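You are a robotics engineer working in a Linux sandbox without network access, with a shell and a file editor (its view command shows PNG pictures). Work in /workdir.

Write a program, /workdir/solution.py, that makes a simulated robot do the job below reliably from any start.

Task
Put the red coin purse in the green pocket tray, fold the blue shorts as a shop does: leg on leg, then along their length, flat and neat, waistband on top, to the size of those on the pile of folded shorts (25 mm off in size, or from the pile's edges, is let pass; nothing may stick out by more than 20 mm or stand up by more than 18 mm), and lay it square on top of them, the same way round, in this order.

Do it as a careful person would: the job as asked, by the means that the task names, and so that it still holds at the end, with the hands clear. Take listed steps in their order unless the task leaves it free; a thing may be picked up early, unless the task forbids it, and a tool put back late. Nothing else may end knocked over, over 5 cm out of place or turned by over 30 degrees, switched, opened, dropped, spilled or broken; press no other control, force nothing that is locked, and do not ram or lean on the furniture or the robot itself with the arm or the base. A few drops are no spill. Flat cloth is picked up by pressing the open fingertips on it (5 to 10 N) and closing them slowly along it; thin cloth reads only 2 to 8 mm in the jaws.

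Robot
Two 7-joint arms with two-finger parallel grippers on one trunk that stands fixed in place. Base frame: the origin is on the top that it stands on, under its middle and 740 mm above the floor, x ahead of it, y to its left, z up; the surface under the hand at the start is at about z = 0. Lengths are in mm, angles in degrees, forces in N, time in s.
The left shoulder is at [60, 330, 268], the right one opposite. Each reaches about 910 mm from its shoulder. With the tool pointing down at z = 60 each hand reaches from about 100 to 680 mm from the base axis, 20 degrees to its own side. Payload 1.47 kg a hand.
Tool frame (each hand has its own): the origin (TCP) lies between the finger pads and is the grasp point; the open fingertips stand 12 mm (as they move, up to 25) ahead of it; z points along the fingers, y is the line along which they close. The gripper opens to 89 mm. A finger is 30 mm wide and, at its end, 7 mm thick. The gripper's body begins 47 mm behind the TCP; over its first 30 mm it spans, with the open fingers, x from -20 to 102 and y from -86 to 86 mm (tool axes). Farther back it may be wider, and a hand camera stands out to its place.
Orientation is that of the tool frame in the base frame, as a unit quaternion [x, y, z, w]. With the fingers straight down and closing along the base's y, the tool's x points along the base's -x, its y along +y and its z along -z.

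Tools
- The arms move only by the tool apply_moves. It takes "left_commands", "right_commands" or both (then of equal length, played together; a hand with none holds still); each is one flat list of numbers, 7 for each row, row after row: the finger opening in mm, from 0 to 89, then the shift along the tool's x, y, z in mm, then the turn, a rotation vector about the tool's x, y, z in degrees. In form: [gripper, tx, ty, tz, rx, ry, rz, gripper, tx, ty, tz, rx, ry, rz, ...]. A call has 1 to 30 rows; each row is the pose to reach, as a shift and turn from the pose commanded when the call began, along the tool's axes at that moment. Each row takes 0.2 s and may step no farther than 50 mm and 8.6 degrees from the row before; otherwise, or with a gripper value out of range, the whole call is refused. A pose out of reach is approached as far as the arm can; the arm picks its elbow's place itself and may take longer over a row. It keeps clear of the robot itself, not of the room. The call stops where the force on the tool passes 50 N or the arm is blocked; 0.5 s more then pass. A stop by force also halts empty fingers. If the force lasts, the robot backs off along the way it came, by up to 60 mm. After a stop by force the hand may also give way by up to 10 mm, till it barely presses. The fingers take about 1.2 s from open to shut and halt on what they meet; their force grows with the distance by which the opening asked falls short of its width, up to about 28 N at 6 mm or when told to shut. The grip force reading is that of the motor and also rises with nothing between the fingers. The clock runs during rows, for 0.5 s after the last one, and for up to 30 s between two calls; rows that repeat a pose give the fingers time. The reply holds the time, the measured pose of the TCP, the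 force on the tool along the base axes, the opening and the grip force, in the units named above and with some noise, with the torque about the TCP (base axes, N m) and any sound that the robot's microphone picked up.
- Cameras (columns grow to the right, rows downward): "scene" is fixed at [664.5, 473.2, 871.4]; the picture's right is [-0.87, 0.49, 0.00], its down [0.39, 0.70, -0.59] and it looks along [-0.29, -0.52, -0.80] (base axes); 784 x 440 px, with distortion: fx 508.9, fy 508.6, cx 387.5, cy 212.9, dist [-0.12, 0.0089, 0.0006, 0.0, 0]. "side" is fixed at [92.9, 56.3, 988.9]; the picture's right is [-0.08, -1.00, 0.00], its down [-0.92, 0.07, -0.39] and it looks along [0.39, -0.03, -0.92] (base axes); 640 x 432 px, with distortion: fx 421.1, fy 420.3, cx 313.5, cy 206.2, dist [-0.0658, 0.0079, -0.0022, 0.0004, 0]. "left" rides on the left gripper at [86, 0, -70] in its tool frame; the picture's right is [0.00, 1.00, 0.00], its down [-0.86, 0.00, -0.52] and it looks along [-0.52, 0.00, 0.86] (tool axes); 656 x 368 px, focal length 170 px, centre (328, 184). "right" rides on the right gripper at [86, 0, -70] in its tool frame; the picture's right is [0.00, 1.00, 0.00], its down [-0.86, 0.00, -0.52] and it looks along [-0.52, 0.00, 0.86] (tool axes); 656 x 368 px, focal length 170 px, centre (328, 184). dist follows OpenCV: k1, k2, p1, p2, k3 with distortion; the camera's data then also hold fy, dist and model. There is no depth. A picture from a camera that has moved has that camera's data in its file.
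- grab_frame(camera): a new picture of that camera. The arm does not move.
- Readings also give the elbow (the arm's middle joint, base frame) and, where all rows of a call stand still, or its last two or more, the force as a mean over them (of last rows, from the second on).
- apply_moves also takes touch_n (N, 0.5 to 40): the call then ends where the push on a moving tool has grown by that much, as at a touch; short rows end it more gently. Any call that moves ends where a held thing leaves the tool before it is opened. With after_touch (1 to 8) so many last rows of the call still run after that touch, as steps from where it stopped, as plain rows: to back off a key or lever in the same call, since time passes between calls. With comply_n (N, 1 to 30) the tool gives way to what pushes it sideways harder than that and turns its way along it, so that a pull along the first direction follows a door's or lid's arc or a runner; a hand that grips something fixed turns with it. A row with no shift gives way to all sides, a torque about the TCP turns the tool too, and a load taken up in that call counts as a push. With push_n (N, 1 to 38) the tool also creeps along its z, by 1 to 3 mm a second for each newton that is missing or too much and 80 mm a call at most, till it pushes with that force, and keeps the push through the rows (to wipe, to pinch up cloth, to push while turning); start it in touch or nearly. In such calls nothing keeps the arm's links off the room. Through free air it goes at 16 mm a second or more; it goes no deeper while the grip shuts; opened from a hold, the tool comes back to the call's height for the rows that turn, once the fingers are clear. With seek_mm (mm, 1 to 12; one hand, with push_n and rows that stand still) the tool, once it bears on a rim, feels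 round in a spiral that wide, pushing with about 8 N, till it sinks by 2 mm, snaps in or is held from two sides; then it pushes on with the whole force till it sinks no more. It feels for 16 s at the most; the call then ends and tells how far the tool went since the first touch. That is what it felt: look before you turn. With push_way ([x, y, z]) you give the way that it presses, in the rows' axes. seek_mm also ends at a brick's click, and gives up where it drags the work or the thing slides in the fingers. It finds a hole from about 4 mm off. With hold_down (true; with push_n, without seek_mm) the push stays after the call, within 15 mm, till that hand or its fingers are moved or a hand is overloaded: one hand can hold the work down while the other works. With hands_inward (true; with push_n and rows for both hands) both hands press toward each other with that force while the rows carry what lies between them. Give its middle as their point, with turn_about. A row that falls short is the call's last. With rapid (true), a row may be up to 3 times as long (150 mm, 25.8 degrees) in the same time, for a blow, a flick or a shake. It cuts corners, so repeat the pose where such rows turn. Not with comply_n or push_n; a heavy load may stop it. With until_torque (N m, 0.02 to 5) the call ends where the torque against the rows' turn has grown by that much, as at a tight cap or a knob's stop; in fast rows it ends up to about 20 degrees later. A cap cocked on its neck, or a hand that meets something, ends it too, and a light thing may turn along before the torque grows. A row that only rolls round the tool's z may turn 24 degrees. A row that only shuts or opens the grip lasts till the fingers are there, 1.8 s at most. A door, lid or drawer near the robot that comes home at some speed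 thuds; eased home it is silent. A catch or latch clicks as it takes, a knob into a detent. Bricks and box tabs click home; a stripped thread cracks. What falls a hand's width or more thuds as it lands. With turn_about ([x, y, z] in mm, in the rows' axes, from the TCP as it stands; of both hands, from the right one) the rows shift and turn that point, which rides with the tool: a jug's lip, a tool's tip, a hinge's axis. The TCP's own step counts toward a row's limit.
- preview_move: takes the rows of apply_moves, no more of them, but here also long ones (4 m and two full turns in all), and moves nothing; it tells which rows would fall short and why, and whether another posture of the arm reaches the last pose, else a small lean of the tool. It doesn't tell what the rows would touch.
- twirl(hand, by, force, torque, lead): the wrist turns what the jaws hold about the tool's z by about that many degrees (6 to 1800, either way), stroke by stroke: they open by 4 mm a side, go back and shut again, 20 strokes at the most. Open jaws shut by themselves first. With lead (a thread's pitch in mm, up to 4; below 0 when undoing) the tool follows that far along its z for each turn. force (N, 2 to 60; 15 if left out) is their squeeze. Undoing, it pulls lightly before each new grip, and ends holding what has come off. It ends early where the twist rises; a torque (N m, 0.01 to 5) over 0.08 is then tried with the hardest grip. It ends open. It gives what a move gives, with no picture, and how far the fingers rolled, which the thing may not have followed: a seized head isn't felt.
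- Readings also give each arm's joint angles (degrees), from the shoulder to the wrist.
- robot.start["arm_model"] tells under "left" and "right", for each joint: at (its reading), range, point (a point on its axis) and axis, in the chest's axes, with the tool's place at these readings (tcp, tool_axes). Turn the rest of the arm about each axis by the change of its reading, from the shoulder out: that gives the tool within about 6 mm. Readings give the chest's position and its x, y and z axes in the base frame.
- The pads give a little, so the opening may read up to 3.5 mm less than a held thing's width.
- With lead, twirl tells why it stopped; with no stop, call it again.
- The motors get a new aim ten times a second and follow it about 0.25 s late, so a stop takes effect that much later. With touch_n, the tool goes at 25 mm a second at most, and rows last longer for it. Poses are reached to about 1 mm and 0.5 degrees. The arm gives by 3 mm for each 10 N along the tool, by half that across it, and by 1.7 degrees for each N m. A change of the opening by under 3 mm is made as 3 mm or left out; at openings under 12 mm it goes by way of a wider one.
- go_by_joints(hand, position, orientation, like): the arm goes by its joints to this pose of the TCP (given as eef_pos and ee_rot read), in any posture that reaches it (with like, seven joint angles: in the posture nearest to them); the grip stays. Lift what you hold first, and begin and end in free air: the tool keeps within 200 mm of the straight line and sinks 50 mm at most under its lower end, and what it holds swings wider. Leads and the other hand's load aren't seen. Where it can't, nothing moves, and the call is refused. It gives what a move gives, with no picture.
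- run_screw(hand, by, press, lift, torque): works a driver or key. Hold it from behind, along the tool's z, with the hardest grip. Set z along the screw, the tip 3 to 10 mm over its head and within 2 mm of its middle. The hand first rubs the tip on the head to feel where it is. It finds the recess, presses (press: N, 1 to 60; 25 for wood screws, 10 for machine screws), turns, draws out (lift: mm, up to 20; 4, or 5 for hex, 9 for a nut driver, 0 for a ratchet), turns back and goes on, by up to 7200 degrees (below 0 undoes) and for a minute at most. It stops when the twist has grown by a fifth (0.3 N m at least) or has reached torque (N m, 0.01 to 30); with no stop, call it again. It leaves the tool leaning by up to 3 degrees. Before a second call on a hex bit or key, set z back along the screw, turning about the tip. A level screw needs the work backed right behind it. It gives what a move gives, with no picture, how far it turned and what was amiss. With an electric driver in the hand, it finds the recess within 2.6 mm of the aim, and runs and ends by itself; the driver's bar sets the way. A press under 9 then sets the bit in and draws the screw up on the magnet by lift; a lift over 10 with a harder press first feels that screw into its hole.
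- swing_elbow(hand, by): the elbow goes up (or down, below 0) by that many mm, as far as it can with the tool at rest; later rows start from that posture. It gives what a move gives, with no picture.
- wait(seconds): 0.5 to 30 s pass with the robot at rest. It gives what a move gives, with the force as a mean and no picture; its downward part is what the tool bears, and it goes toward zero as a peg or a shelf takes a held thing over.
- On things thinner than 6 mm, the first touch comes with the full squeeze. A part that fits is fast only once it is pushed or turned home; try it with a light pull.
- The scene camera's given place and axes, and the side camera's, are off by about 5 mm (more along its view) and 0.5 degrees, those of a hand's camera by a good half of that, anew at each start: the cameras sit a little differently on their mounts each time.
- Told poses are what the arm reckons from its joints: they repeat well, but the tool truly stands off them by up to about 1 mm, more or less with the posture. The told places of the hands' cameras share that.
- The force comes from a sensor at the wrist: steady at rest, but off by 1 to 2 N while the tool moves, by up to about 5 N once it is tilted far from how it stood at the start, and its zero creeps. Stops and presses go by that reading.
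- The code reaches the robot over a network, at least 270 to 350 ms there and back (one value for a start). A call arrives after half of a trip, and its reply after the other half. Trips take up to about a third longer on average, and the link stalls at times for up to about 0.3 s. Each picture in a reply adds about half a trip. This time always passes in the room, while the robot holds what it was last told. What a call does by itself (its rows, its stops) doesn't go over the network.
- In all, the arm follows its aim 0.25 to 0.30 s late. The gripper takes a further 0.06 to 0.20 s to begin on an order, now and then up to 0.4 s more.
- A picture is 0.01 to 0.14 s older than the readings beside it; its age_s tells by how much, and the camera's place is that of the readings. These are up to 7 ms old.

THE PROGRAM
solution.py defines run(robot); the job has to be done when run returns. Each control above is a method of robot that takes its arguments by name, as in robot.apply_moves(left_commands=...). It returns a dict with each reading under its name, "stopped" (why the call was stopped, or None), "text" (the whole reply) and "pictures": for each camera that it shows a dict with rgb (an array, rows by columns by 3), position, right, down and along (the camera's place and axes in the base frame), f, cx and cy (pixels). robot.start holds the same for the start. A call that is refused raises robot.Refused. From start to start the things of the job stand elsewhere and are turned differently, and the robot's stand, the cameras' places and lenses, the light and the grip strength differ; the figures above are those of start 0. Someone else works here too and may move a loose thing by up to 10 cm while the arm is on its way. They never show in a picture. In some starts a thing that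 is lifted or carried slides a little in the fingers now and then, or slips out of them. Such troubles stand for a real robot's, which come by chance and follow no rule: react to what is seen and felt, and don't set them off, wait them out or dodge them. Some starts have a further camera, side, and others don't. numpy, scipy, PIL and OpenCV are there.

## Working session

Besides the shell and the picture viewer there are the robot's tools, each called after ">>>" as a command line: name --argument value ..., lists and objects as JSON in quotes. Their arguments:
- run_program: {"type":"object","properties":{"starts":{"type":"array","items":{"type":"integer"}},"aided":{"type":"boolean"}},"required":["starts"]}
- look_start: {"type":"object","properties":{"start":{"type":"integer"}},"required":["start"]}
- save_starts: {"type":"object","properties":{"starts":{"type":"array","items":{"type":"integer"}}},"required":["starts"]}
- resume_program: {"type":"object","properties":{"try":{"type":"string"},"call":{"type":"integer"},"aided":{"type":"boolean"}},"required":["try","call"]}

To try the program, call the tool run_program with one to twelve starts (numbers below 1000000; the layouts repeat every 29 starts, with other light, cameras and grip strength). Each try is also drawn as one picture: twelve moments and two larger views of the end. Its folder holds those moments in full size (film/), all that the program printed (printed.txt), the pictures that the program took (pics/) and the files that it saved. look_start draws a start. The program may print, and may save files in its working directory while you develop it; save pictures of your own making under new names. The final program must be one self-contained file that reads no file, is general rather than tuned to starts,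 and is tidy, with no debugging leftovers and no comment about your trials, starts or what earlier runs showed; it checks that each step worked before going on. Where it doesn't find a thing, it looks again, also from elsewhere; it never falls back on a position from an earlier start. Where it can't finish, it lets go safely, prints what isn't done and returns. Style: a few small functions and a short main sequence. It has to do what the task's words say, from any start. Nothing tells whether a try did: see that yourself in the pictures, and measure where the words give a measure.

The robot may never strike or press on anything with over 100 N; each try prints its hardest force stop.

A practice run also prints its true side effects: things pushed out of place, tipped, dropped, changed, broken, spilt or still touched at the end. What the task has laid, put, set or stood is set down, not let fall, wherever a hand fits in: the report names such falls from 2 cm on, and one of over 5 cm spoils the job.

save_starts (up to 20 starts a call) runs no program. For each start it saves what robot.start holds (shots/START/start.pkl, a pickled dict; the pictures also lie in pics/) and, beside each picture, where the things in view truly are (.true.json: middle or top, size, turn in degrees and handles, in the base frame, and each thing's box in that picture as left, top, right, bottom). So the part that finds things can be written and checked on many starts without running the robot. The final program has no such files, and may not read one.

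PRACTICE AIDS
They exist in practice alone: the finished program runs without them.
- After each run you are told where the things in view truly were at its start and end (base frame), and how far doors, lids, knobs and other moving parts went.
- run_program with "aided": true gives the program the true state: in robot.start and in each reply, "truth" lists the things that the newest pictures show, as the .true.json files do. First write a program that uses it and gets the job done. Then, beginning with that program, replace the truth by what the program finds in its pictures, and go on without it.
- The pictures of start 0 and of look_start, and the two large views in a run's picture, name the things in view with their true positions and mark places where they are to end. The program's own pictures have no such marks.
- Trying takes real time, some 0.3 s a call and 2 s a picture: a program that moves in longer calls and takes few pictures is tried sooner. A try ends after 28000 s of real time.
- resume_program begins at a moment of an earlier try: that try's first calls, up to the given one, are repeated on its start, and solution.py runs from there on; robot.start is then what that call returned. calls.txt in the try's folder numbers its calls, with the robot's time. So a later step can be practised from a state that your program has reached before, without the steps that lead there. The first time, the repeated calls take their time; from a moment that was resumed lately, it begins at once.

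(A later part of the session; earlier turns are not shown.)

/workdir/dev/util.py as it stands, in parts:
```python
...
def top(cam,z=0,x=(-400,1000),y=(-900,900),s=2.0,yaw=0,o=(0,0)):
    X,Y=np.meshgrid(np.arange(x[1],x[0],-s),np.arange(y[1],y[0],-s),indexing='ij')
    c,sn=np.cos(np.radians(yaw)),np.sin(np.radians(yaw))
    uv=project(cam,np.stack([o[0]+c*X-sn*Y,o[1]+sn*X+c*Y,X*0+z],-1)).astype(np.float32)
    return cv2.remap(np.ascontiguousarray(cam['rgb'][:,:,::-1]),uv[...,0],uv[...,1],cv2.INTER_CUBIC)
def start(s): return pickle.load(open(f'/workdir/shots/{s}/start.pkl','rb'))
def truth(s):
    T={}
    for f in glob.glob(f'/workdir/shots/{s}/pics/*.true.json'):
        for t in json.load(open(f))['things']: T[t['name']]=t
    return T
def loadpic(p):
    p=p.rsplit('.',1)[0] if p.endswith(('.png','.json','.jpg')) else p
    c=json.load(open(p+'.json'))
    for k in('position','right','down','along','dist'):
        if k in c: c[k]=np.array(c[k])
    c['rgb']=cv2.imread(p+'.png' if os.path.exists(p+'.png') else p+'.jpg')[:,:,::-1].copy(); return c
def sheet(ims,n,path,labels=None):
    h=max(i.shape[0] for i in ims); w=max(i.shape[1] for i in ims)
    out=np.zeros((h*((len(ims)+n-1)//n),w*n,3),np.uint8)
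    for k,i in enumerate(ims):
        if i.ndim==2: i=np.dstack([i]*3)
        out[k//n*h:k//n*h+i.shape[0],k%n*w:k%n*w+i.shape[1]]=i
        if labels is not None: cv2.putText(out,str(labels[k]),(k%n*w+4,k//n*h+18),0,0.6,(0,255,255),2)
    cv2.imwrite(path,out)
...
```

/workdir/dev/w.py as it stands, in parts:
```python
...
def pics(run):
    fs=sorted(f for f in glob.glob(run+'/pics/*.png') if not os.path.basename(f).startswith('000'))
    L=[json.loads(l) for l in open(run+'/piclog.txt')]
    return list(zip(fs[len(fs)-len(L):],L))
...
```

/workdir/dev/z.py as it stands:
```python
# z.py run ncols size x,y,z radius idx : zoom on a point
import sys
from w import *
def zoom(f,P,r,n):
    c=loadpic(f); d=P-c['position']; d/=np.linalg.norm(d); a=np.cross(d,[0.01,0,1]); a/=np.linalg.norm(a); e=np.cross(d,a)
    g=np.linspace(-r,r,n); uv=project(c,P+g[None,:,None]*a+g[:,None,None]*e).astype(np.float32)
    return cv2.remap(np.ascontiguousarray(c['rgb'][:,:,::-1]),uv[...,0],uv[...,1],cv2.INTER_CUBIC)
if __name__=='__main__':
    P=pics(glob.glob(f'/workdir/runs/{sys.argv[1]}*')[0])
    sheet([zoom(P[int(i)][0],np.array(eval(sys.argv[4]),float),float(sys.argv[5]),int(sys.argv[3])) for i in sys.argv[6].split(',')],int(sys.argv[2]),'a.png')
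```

View /workdir/dev/b.png

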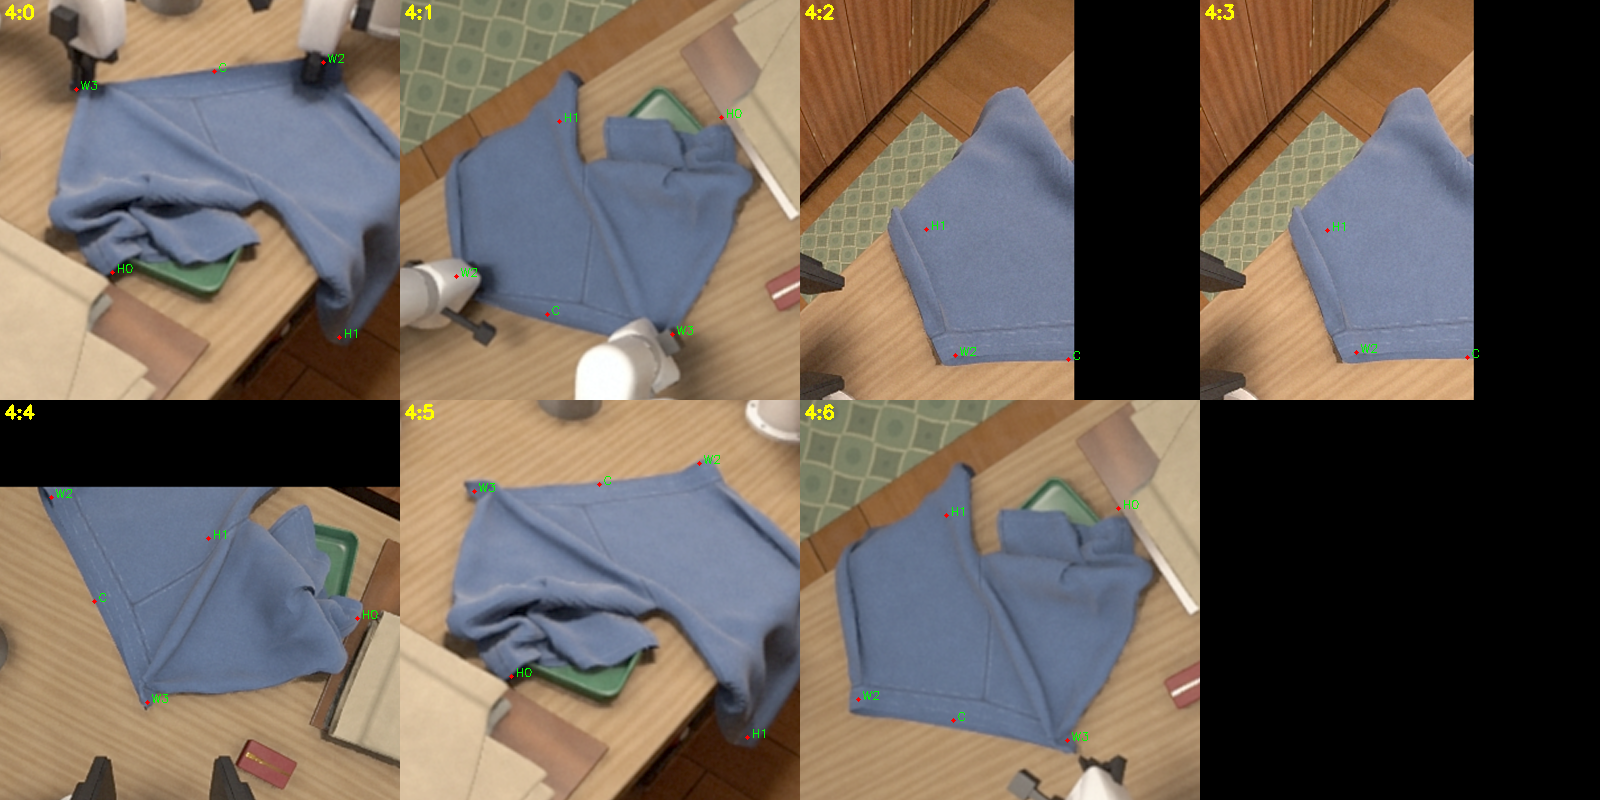

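View /workdir/dev/a.png

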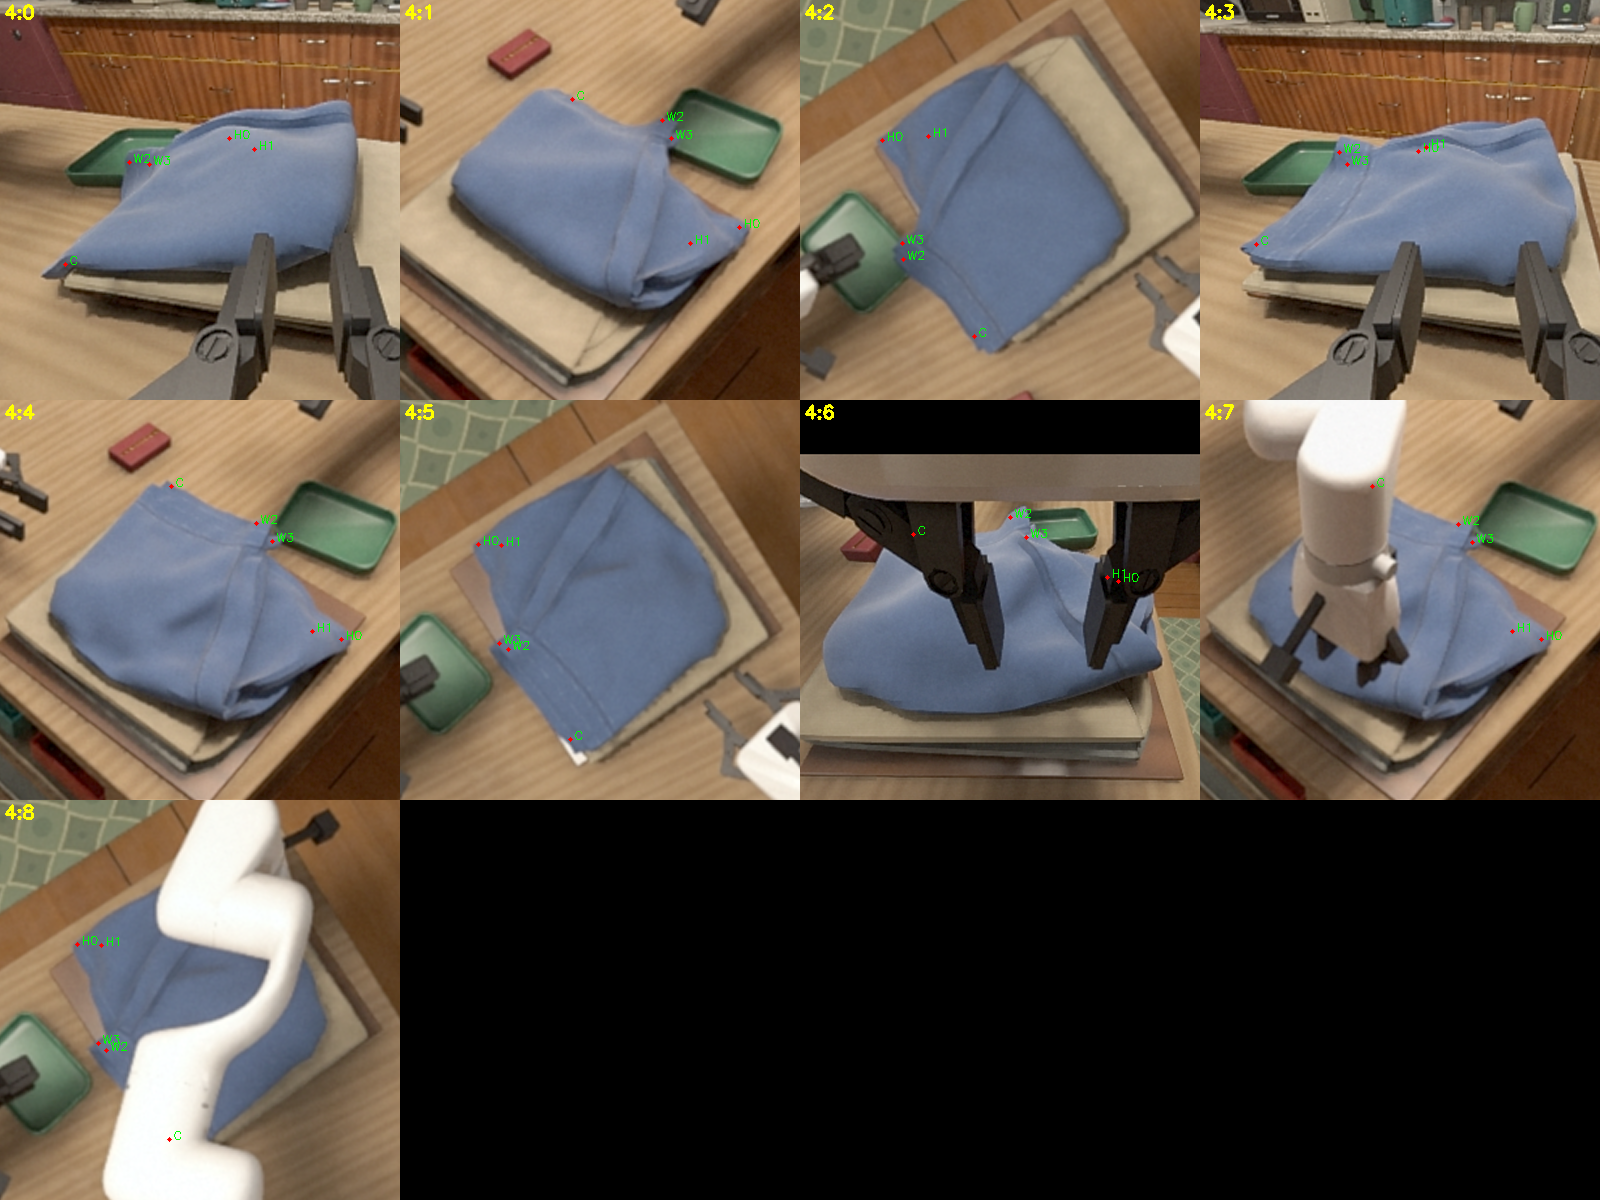

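```bash
cd /workdir/dev; cat > m8.py <<'E'
from util import *
ims=[];lab=[]
for s in [0,1,2,3,4,6,10,12,13,16,17,21,25,27,28]:
    S=start(s); T=truth(s); P=S['pictures']
    k=4.0; X=(-500,1000);Y=(-900,650)
    im=top(P['scene'],0,X,Y,k)
    if 'side' in P:
        i2=top(P['side'],0,X,Y,k); m=im.sum(2)==0; im[m]=i2[m]
    px=lambda p:(int((Y[1]-p[1])/k),int((X[1]-p[0])/k))
    for n,t in T.items():
        if 'size' in t and 'centre' in t:
            a=np.radians(t['yaw']); R=np.array([[np.cos(a),-np.sin(a)],[np.sin(a),np.cos(a)]])
            c=[px(np.array(t['centre'][:2])+R@(np.array(t['size'][:2])*q/2)) for q in np.array([[1,1],[1,-1],[-1,-1],[-1,1]])]
            cv2.polylines(im,[np.array(c)],True,(0,255,0),1)
    for y in(330,-330): cv2.circle(im,px((60,y)),16,(0,0,255),2); cv2.circle(im,px((60,y)),int(725/k),(255,255,0),1)
    cv2.circle(im,px((0,0)),12,(0,0,255),2)
    ims.append(im); lab.append(s)
sheet(ims,5,'a.png',lab)
E
python3 m8.py
```

```text
(no output)
```

View /workdir/dev/a.png

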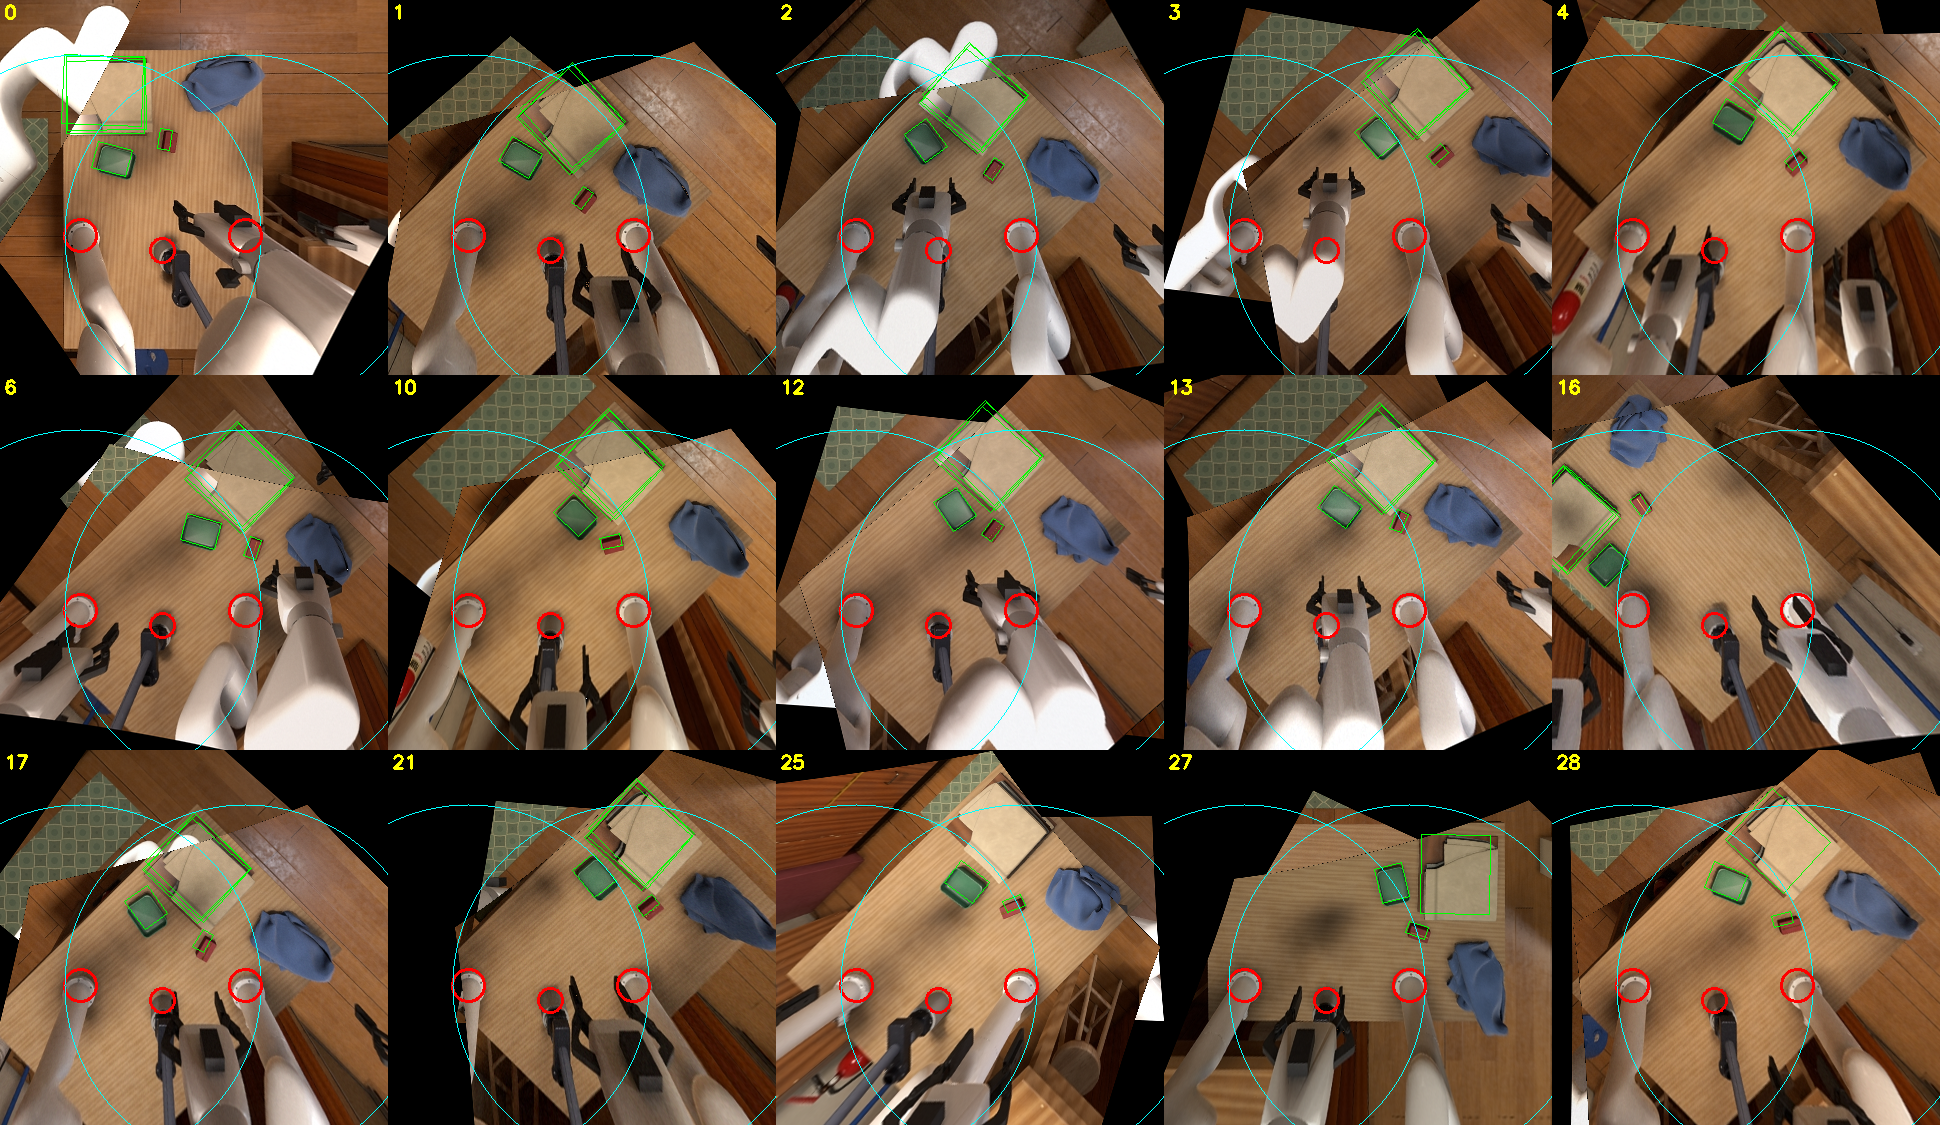

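```bash
cd /workdir/dev; python3 w.py 015 4 400x450 4 : ; cp a.png b.png; python3 w.py 006 5 380x400 4 :; cut -c1-250 ../runs/006_start4/log.txt; tail -12 ../runs/023_start4/log.txt | cut -c1-220; tail -1 ../runs/023_start4/piclog.txt
```

```text
[10s t=31.9] joints  L(348 44 469) o=88.7 F=[-0.1, -0.7, -0.1] q(81 -55 -25 166 21 -29 -39)
   pic left  [[400, -146, 338], [576, -83, 143], [397, 10, 459], [468, -94, 760], [410, -41, 596]] 780.0 0.12
[20s t=34.5]   L(392 -17 470) o=88.7 F=[0.2, -0.4, -0.2] q(98 -39 -41 155 13 -37 -35)
   pic left  [[409, -148, 337], [575, -58, 143], [394, 2, 457], [468, -94, 760], [409, -47, 594]] 780.0 0.12
[35s t=38.9]   L(392 -16 469) o=3.1 F=[0.0, -0.2, 0.2] q(98 -39 -41 155 13 -37 -35)
   pic left  [[402, -144, 338], [578, -76, 143], [384, -4, 458], [468, -94, 760], [410, -45, 595]] 780.0 0.11
[56s t=43.2]   L(400 139 560) o=3.1 F=[-0.4, -0.6, -1.5] q(79 -21 -45 80 6 100 -54) R(400 -140 560) o=3.1 F=[0.1, -0.9, -2.2] q(-7 -19 5 94 48 101 -80)
   pic scene  [[410, -118, 91], [421, 178, 85], [400, 155, 568], [401, -136, 536], [344, 27, 533]] 575.0 0.14
   pic side  [[454, -115, 93], [423, 164, 84], [400, 155, 568], [401, -136, 536], [344, 26, 533]] 575.0 0.14
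[75s t=46.8]  stopped in row 8 (right hand): the force on the tool changed by as much as was asked; the  L(400 168 560) o=3.1 F=[-0.2, -3.1, -1.7] q(77 -23 -45 81 5 102 -56) R(401 -168 560) o=3.1 F=[0.1, 1.0, -2.0] q(-8 -19 2 94 48 104 -83)
   pic scene  [[429, -128, 92], [427, 195, 84], [400, 184, 568], [401, -164, 536], [393, 31, 559]] 573.0 0.12
   pic side  [[440, -134, 92], [435, 207, 85], [400, 184, 568], [401, -164, 536], [393, 31, 558]] 573.0 0.12
   pic left  [[431, -131, 92], [434, 199, 85], [400, 184, 568], [401, -164, 536], [393, 31, 558]] 573.0 0.12
   pic right  [[429, -132, 91], [430, 194, 84], [400, 184, 568], [401, -164, 536], [393, 31, 558]] 573.0 0.12
   pic scene  [[687, -97, 7], [689, -133, 28], [560, -186, 71], [566, -166, 44], [472, -285, 49]] 81.0 0.3
   pic side  [[687, -97, 7], [689, -133, 28], [560, -186, 71], [566, -166, 44], [472, -285, 49]] 81.0 0.3
      rel [[-104, 304, -31], [-78, 278, -10], [-141, 154, 33], [-150, 173, 6], [-142, 21, 11]]
[91s t=194.6]   R(748 -356 70) o=43.2 F=[1.1, 0.5, 0.3] q(-0 55 -3 60 3 65 38)
[98s t=196.2]   R(779 -320 113) o=43.2 F=[0.6, 0.5, -0.2] q(1 72 -3 22 3 86 41)
   off 74.9 ['right hand out of reach, approached as far as the arm can: row 4 (row 4: the arm is stretched; short by 8.0 mm and 0.0 degrees)', 'stops so far: 1']
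[99s t=197.5]   R(776 -320 125) o=43.2 F=[0.8, 0.3, 0.1] q(1 72 -3 21 3 87 41)
   off 253.3 ['right hand out of reach, approached as far as the arm can: row 1 (row 1: the arm is stretched; short by 25.0 mm and 0.0 degrees)', 'stops so far: 1']
   pic right  [[687, -97, 7], [689, -133, 28], [559, -184, 69], [566, -166, 43], [472, -285, 50]] 82.0 0.3
   pic scene  [[687, -97, 7], [689, -133, 28], [559, -184, 69], [566, -166, 43], [472, -285, 50]] 82.0 0.3
   pic side  [[687, -97, 7], [689, -133, 28], [559, -184, 69], [566, -166, 43], [472, -285, 50]] 82.0 0.3
      rel [[-104, 304, -31], [-78, 278, -10], [-143, 155, 31], [-150, 173, 5], [-142, 21, 12]]
{"cam": "side", "tag": "", "truth": {"name": "blue shorts", "centre": [650.0, -275.0, 51.0], "corners": [[466.0, -291.0, 51.0], [662.0, -432.0, 48.0], [820.0, -246.0, 68.0], [698.0, -89.0, 8.0]], "top_z": 82.0, "own_corners": [[687.0, -97.0, 7.0], [689.0, -133.0, 28.0], [559.0, -184.0, 69.0], [566.0, -166.0, 43.0]], "lies_open": 0.3, "neck": [472.0, -285.0, 50.0]}, "left_eef_pos": [498.6, -119.2, 220.4], "left_ee_rot": [-0.36, 0.789, -0.452, 0.208], "left_opening": 21.8, "right_eef_pos": [776.4, -319.8, 124.7], "right_ee_rot": [0.936, -0.351, -0.001, -0.001], "right_opening": 43.2}
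```

View /workdir/dev/a.png

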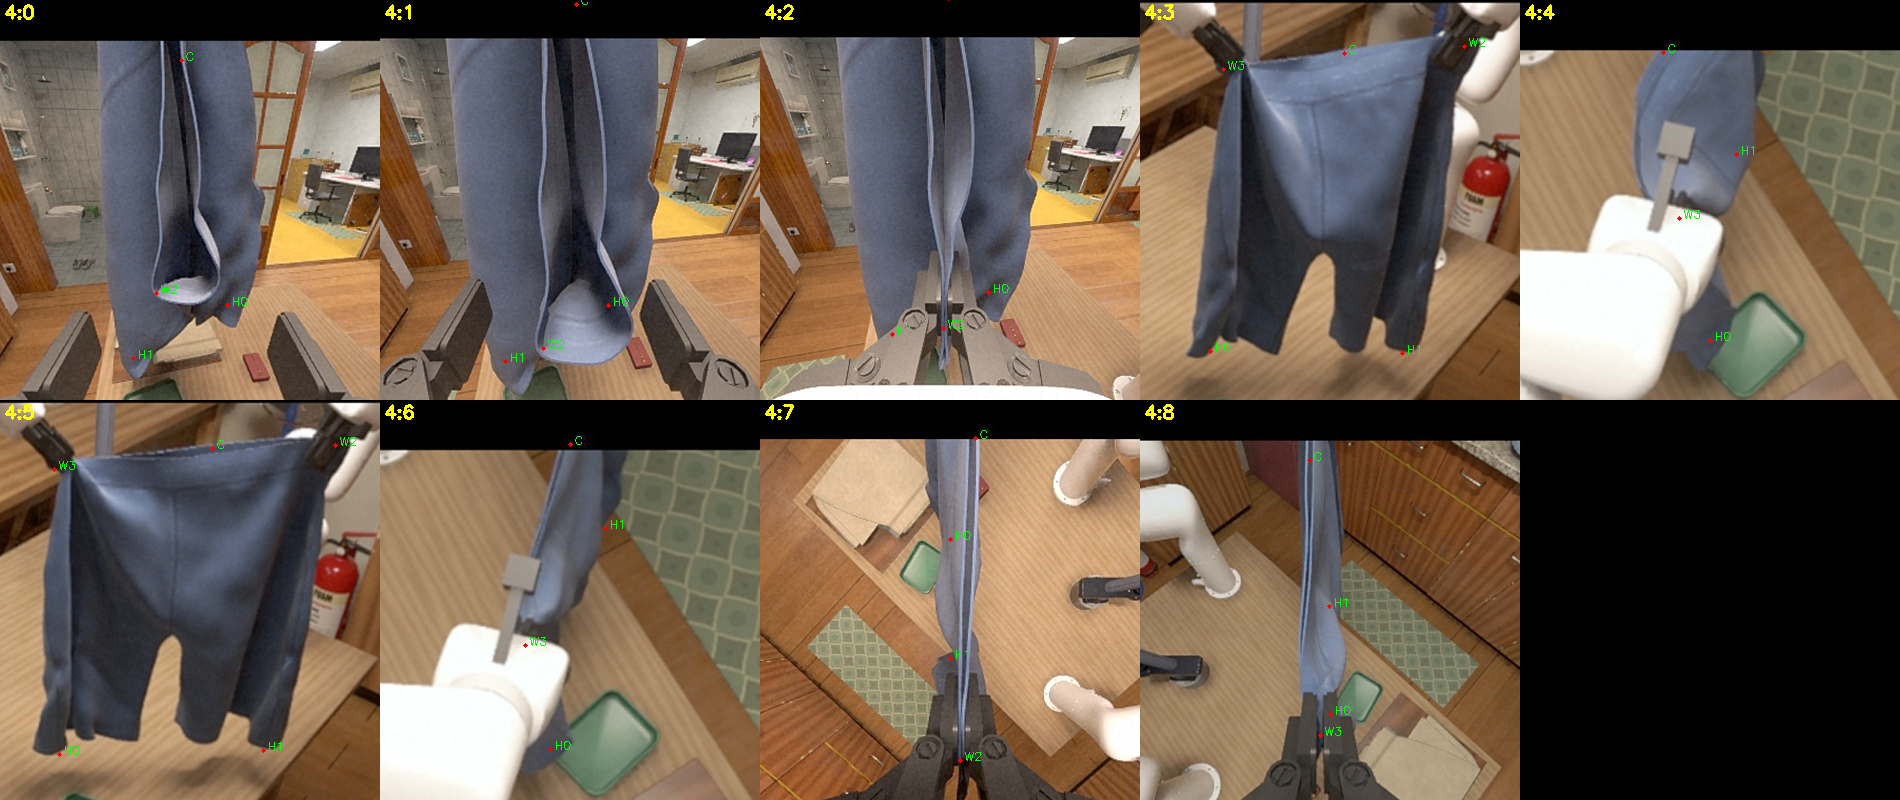

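View /workdir/dev/b.png

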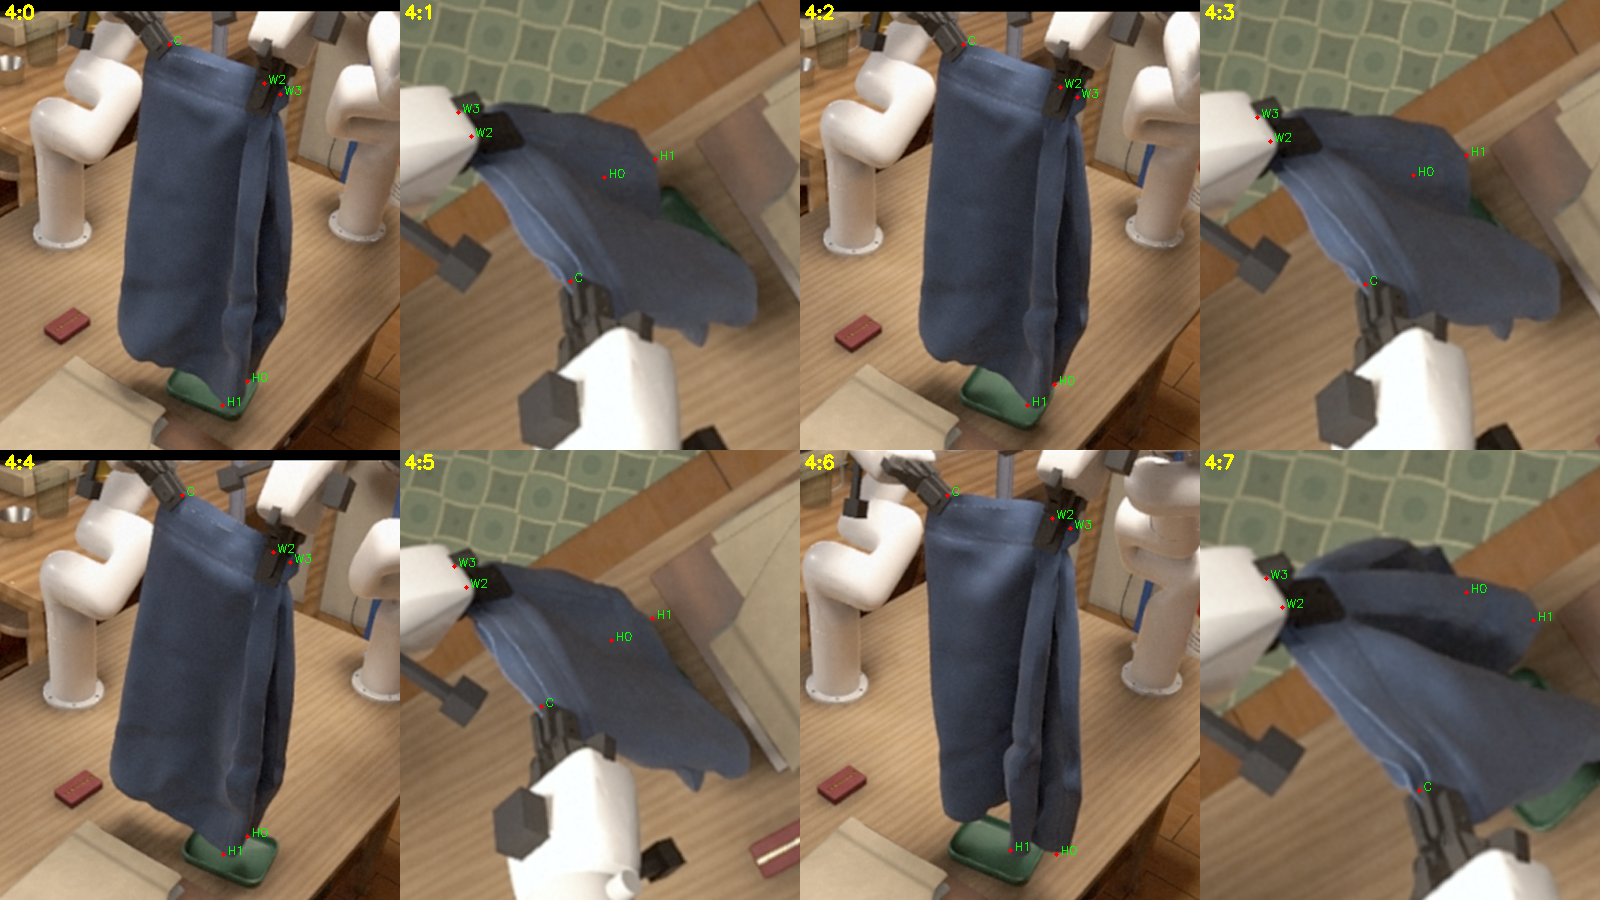

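```bash
cd /workdir/dev; cat > m9.py <<'E'
from w import *
from z import zoom
ims=[];lab=[]
for run in sorted(glob.glob('/workdir/runs/009_*')):
    if not os.path.exists(run+'/piclog.txt'): continue
    P=pics(run); H=[p for p in P if p[1]['tag']=='hang']
    if not H: continue
    t=H[-1][1]['truth']; c=np.array(t['own_corners']+[t['neck']]); l=H[-1][1]
    h='left' if l['left_opening']<20 else 'right'
    print(run[-7:],l[h+'_opening'],(c[2:]-l[h+'_eef_pos']).astype(int).tolist(),int(np.linalg.norm(c[3]-c[4])),int(np.linalg.norm(c[2]-c[4])))
    for f,l in H[1:3]:
        ims.append(zoom(f,np.array(l['truth']['own_corners'][2])+[0,0,60],130,300)); lab.append(run[-2:])
    N=[p for p in P if p[1]['tag']=='near'][0]
    ims.append(zoom(N[0],np.array(N[1]['truth']['own_corners'][3]),70,300)); lab.append('')
sheet(ims,6,'a.png',lab)
E
python3 m9.py
```

```text
start10 3.1 [[-36, 8, -345], [14, 15, -33], [-18, 0, -201]] 171 145
start12 3.2 [[-52, 32, -353], [14, 4, -32], [-31, 14, -203]] 177 152
start14 2.9 [[-58, -42, -368], [4, -1, -30], [-17, -45, -219]] 195 154
start16 7.0 [[-14, 91, -361], [-7, -6, -32], [-39, 50, -216]] 195 152
start23 2.7 [[-50, 85, -332], [12, 10, -21], [-43, 41, -196]] 186 143
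_start3 2.8 [[-67, -12, -372], [-1, -8, -31], [-34, -36, -221]] 194 156
_start4 3.1 [[-43, 7, -342], [15, 13, -32], [-23, -3, -199]] 172 144
_start5 2.7 [[-58, -13, -360], [6, 12, -34], [-22, -22, -210]] 181 154
```

View /workdir/dev/a.png

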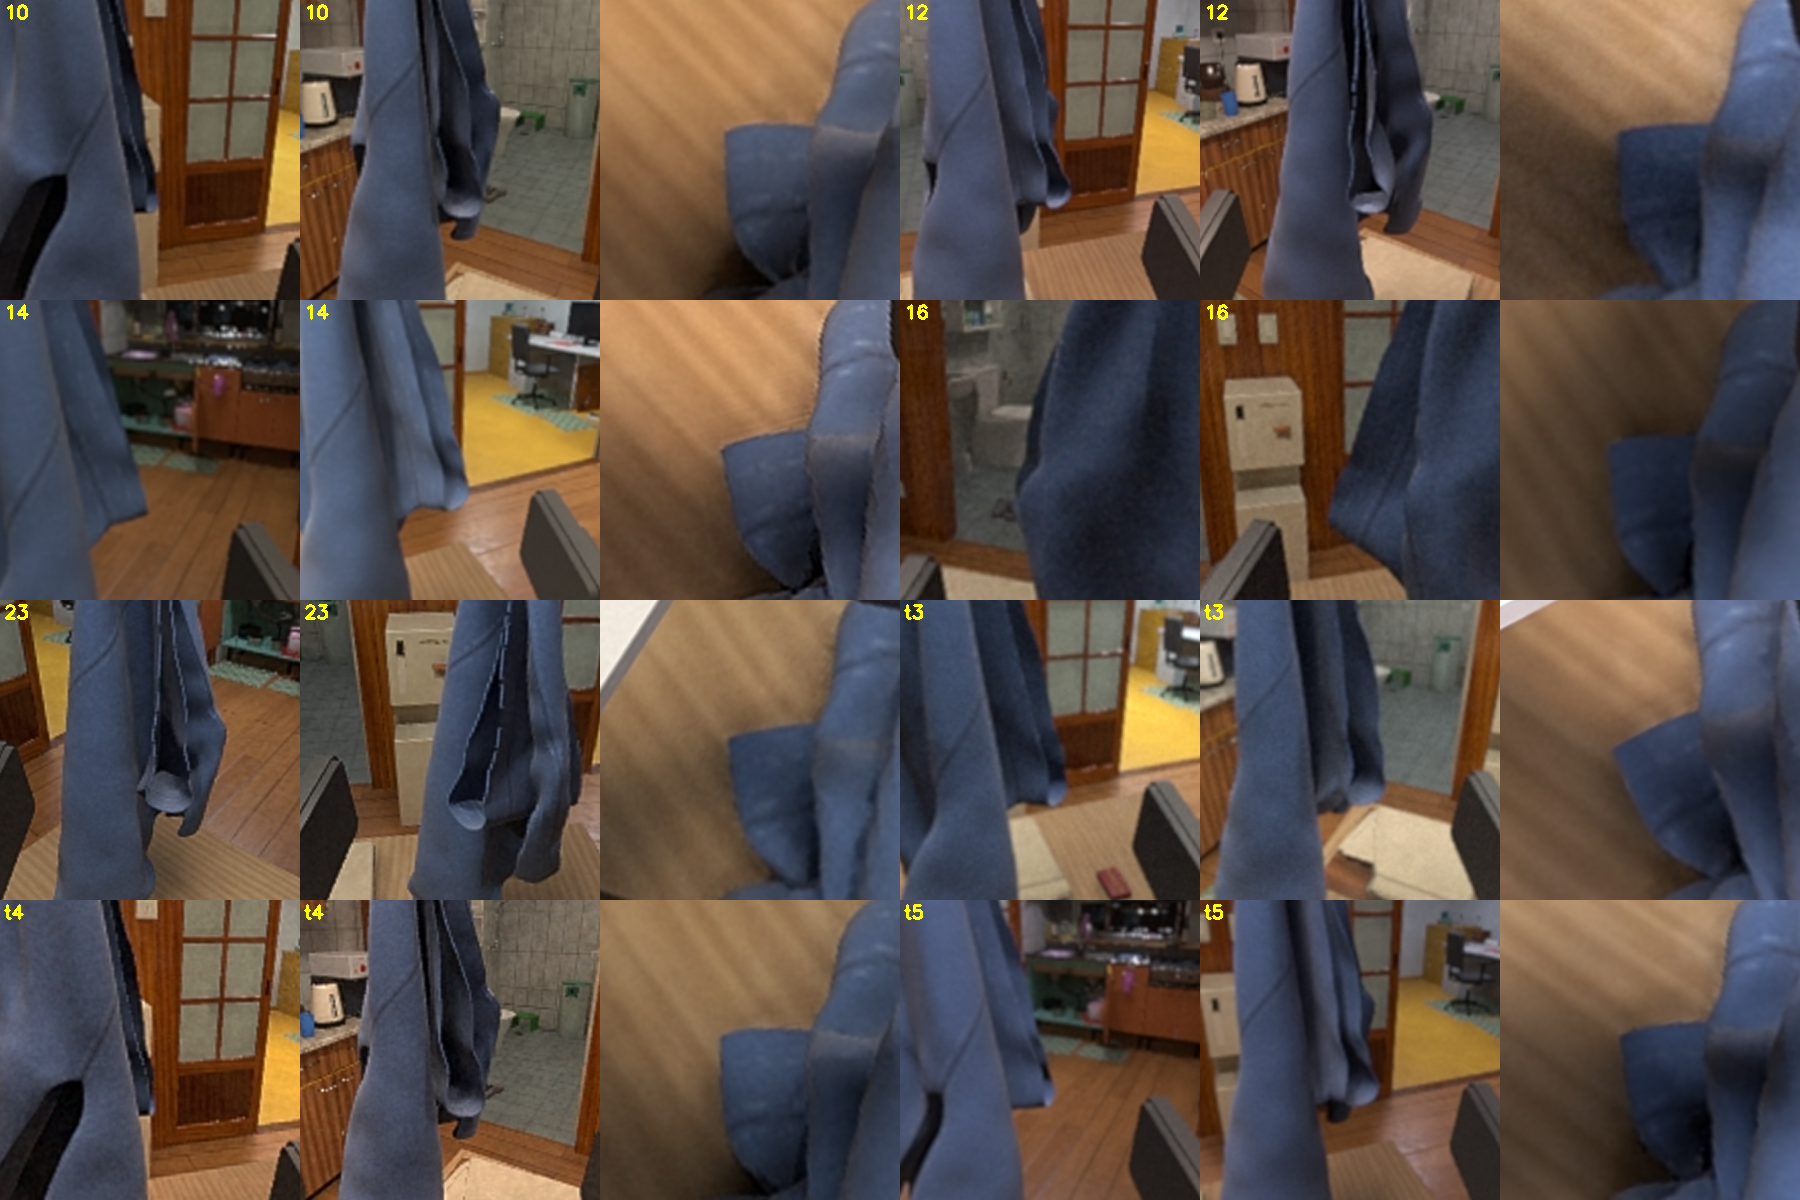

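```bash
cd /workdir/dev; python3 w.py 009 6 320x560 14,3,16,4 hang; cp a.png b.png; python3 w.py 009 3 600x500 14,3,4 heap
```

```text
(no output)
```

View /workdir/dev/b.png

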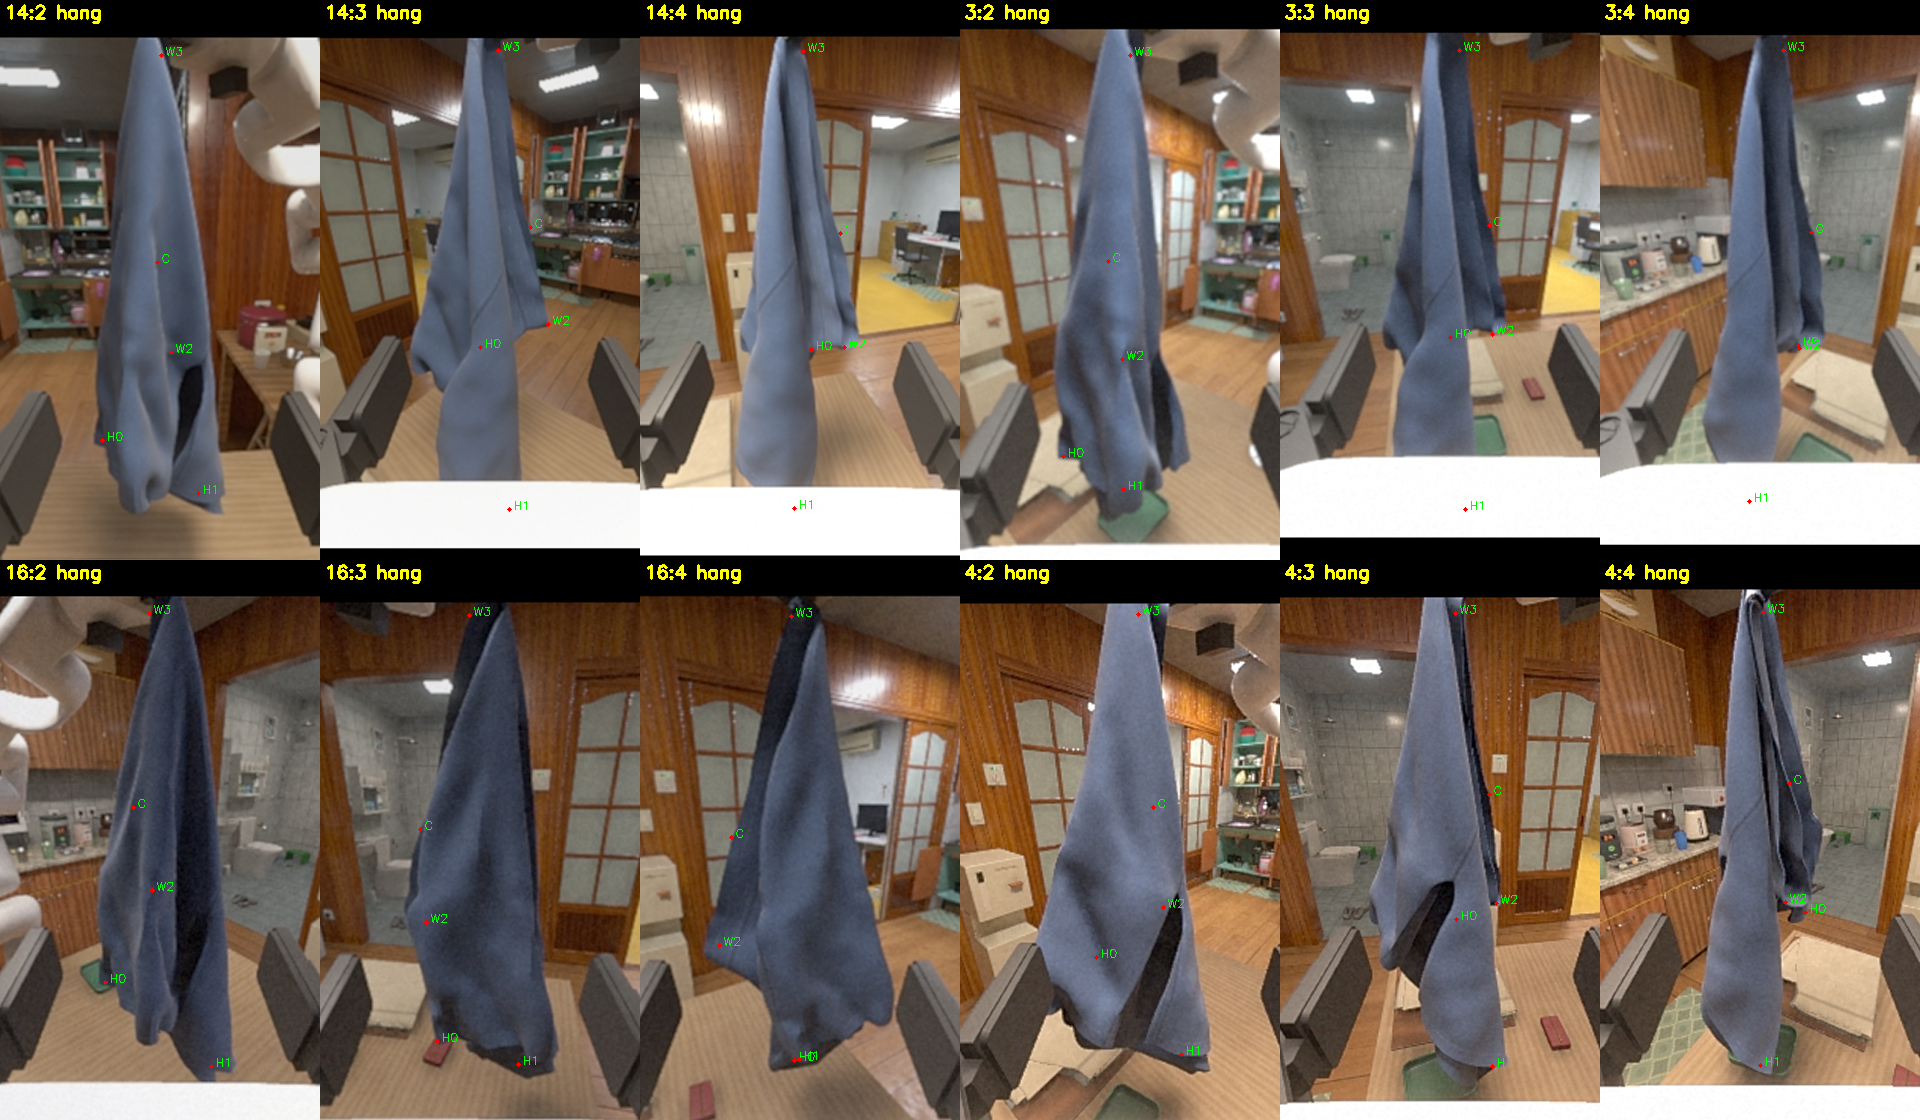

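View /workdir/dev/a.png

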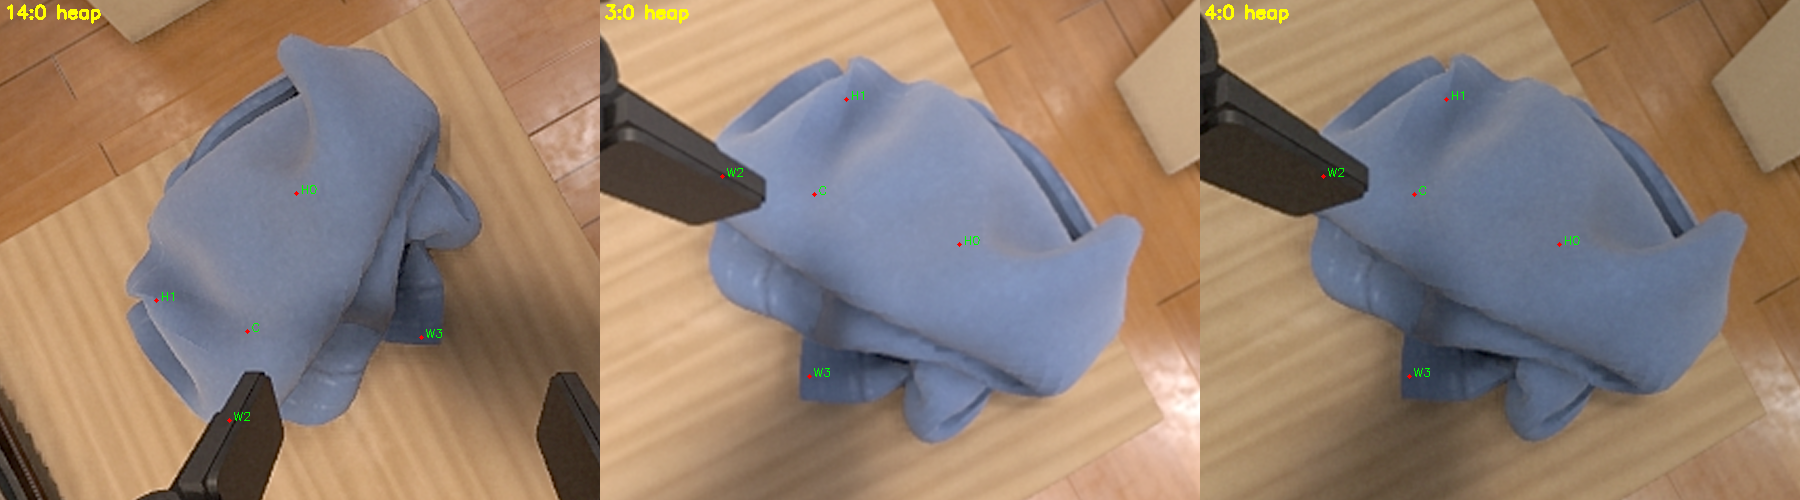

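```bash
cd /workdir/dev; cat > tv.py <<'E'
# tv.py run ncols x0,x1,y0,y1 z scale idx : top views with a grid
import sys
from w import *
P=pics(glob.glob(f'/workdir/runs/{sys.argv[1]}*')[0]); x0,x1,y0,y1=eval(sys.argv[3]); z=float(sys.argv[4]); s=float(sys.argv[5]); ims=[]
for i in sys.argv[6].split(','):
    im=top(loadpic(P[int(i)][0]),z,(x0,x1),(y0,y1),s)
    for x in range(-1000,1000,50):
        for y in range(-1000,1000,50):
            p=(int((y1-y)/s),int((x1-x)/s)); cv2.circle(im,p,1,(0,0,255),-1)
            if x%100==0 and y%100==0: cv2.putText(im,f'{x//100},{y//100}',p,0,.35,(0,255,255),1)
    ims.append(im)
sheet(ims,int(sys.argv[2]),'a.png')
E
python3 tv.py 011 3 100,600,-250,350 5 1 3,5,6; cat ../runs/011_start4/calls.txt | tail -12; for s in 6 7 1 17; do tail -3 ../runs/009_start$s/printed.txt | cut -c1-400; done
```

```text
22 44.0 s grab_frame
23 46.8 s apply_moves
24 53.5 s apply_moves
25 53.8 s grab_frame
26 54.4 s grab_frame
27 58.4 s apply_moves
28 58.8 s grab_frame
29 63.0 s apply_moves
30 63.4 s grab_frame
31 63.9 s grab_frame
32 64.4 s grab_frame
33 64.9 s grab_frame
Refused: it found no way there; nothing moved
Refused: it found no way there; nothing moved
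Refused: it found no way there; nothing moved
Refused: it found no way there; nothing moved
```

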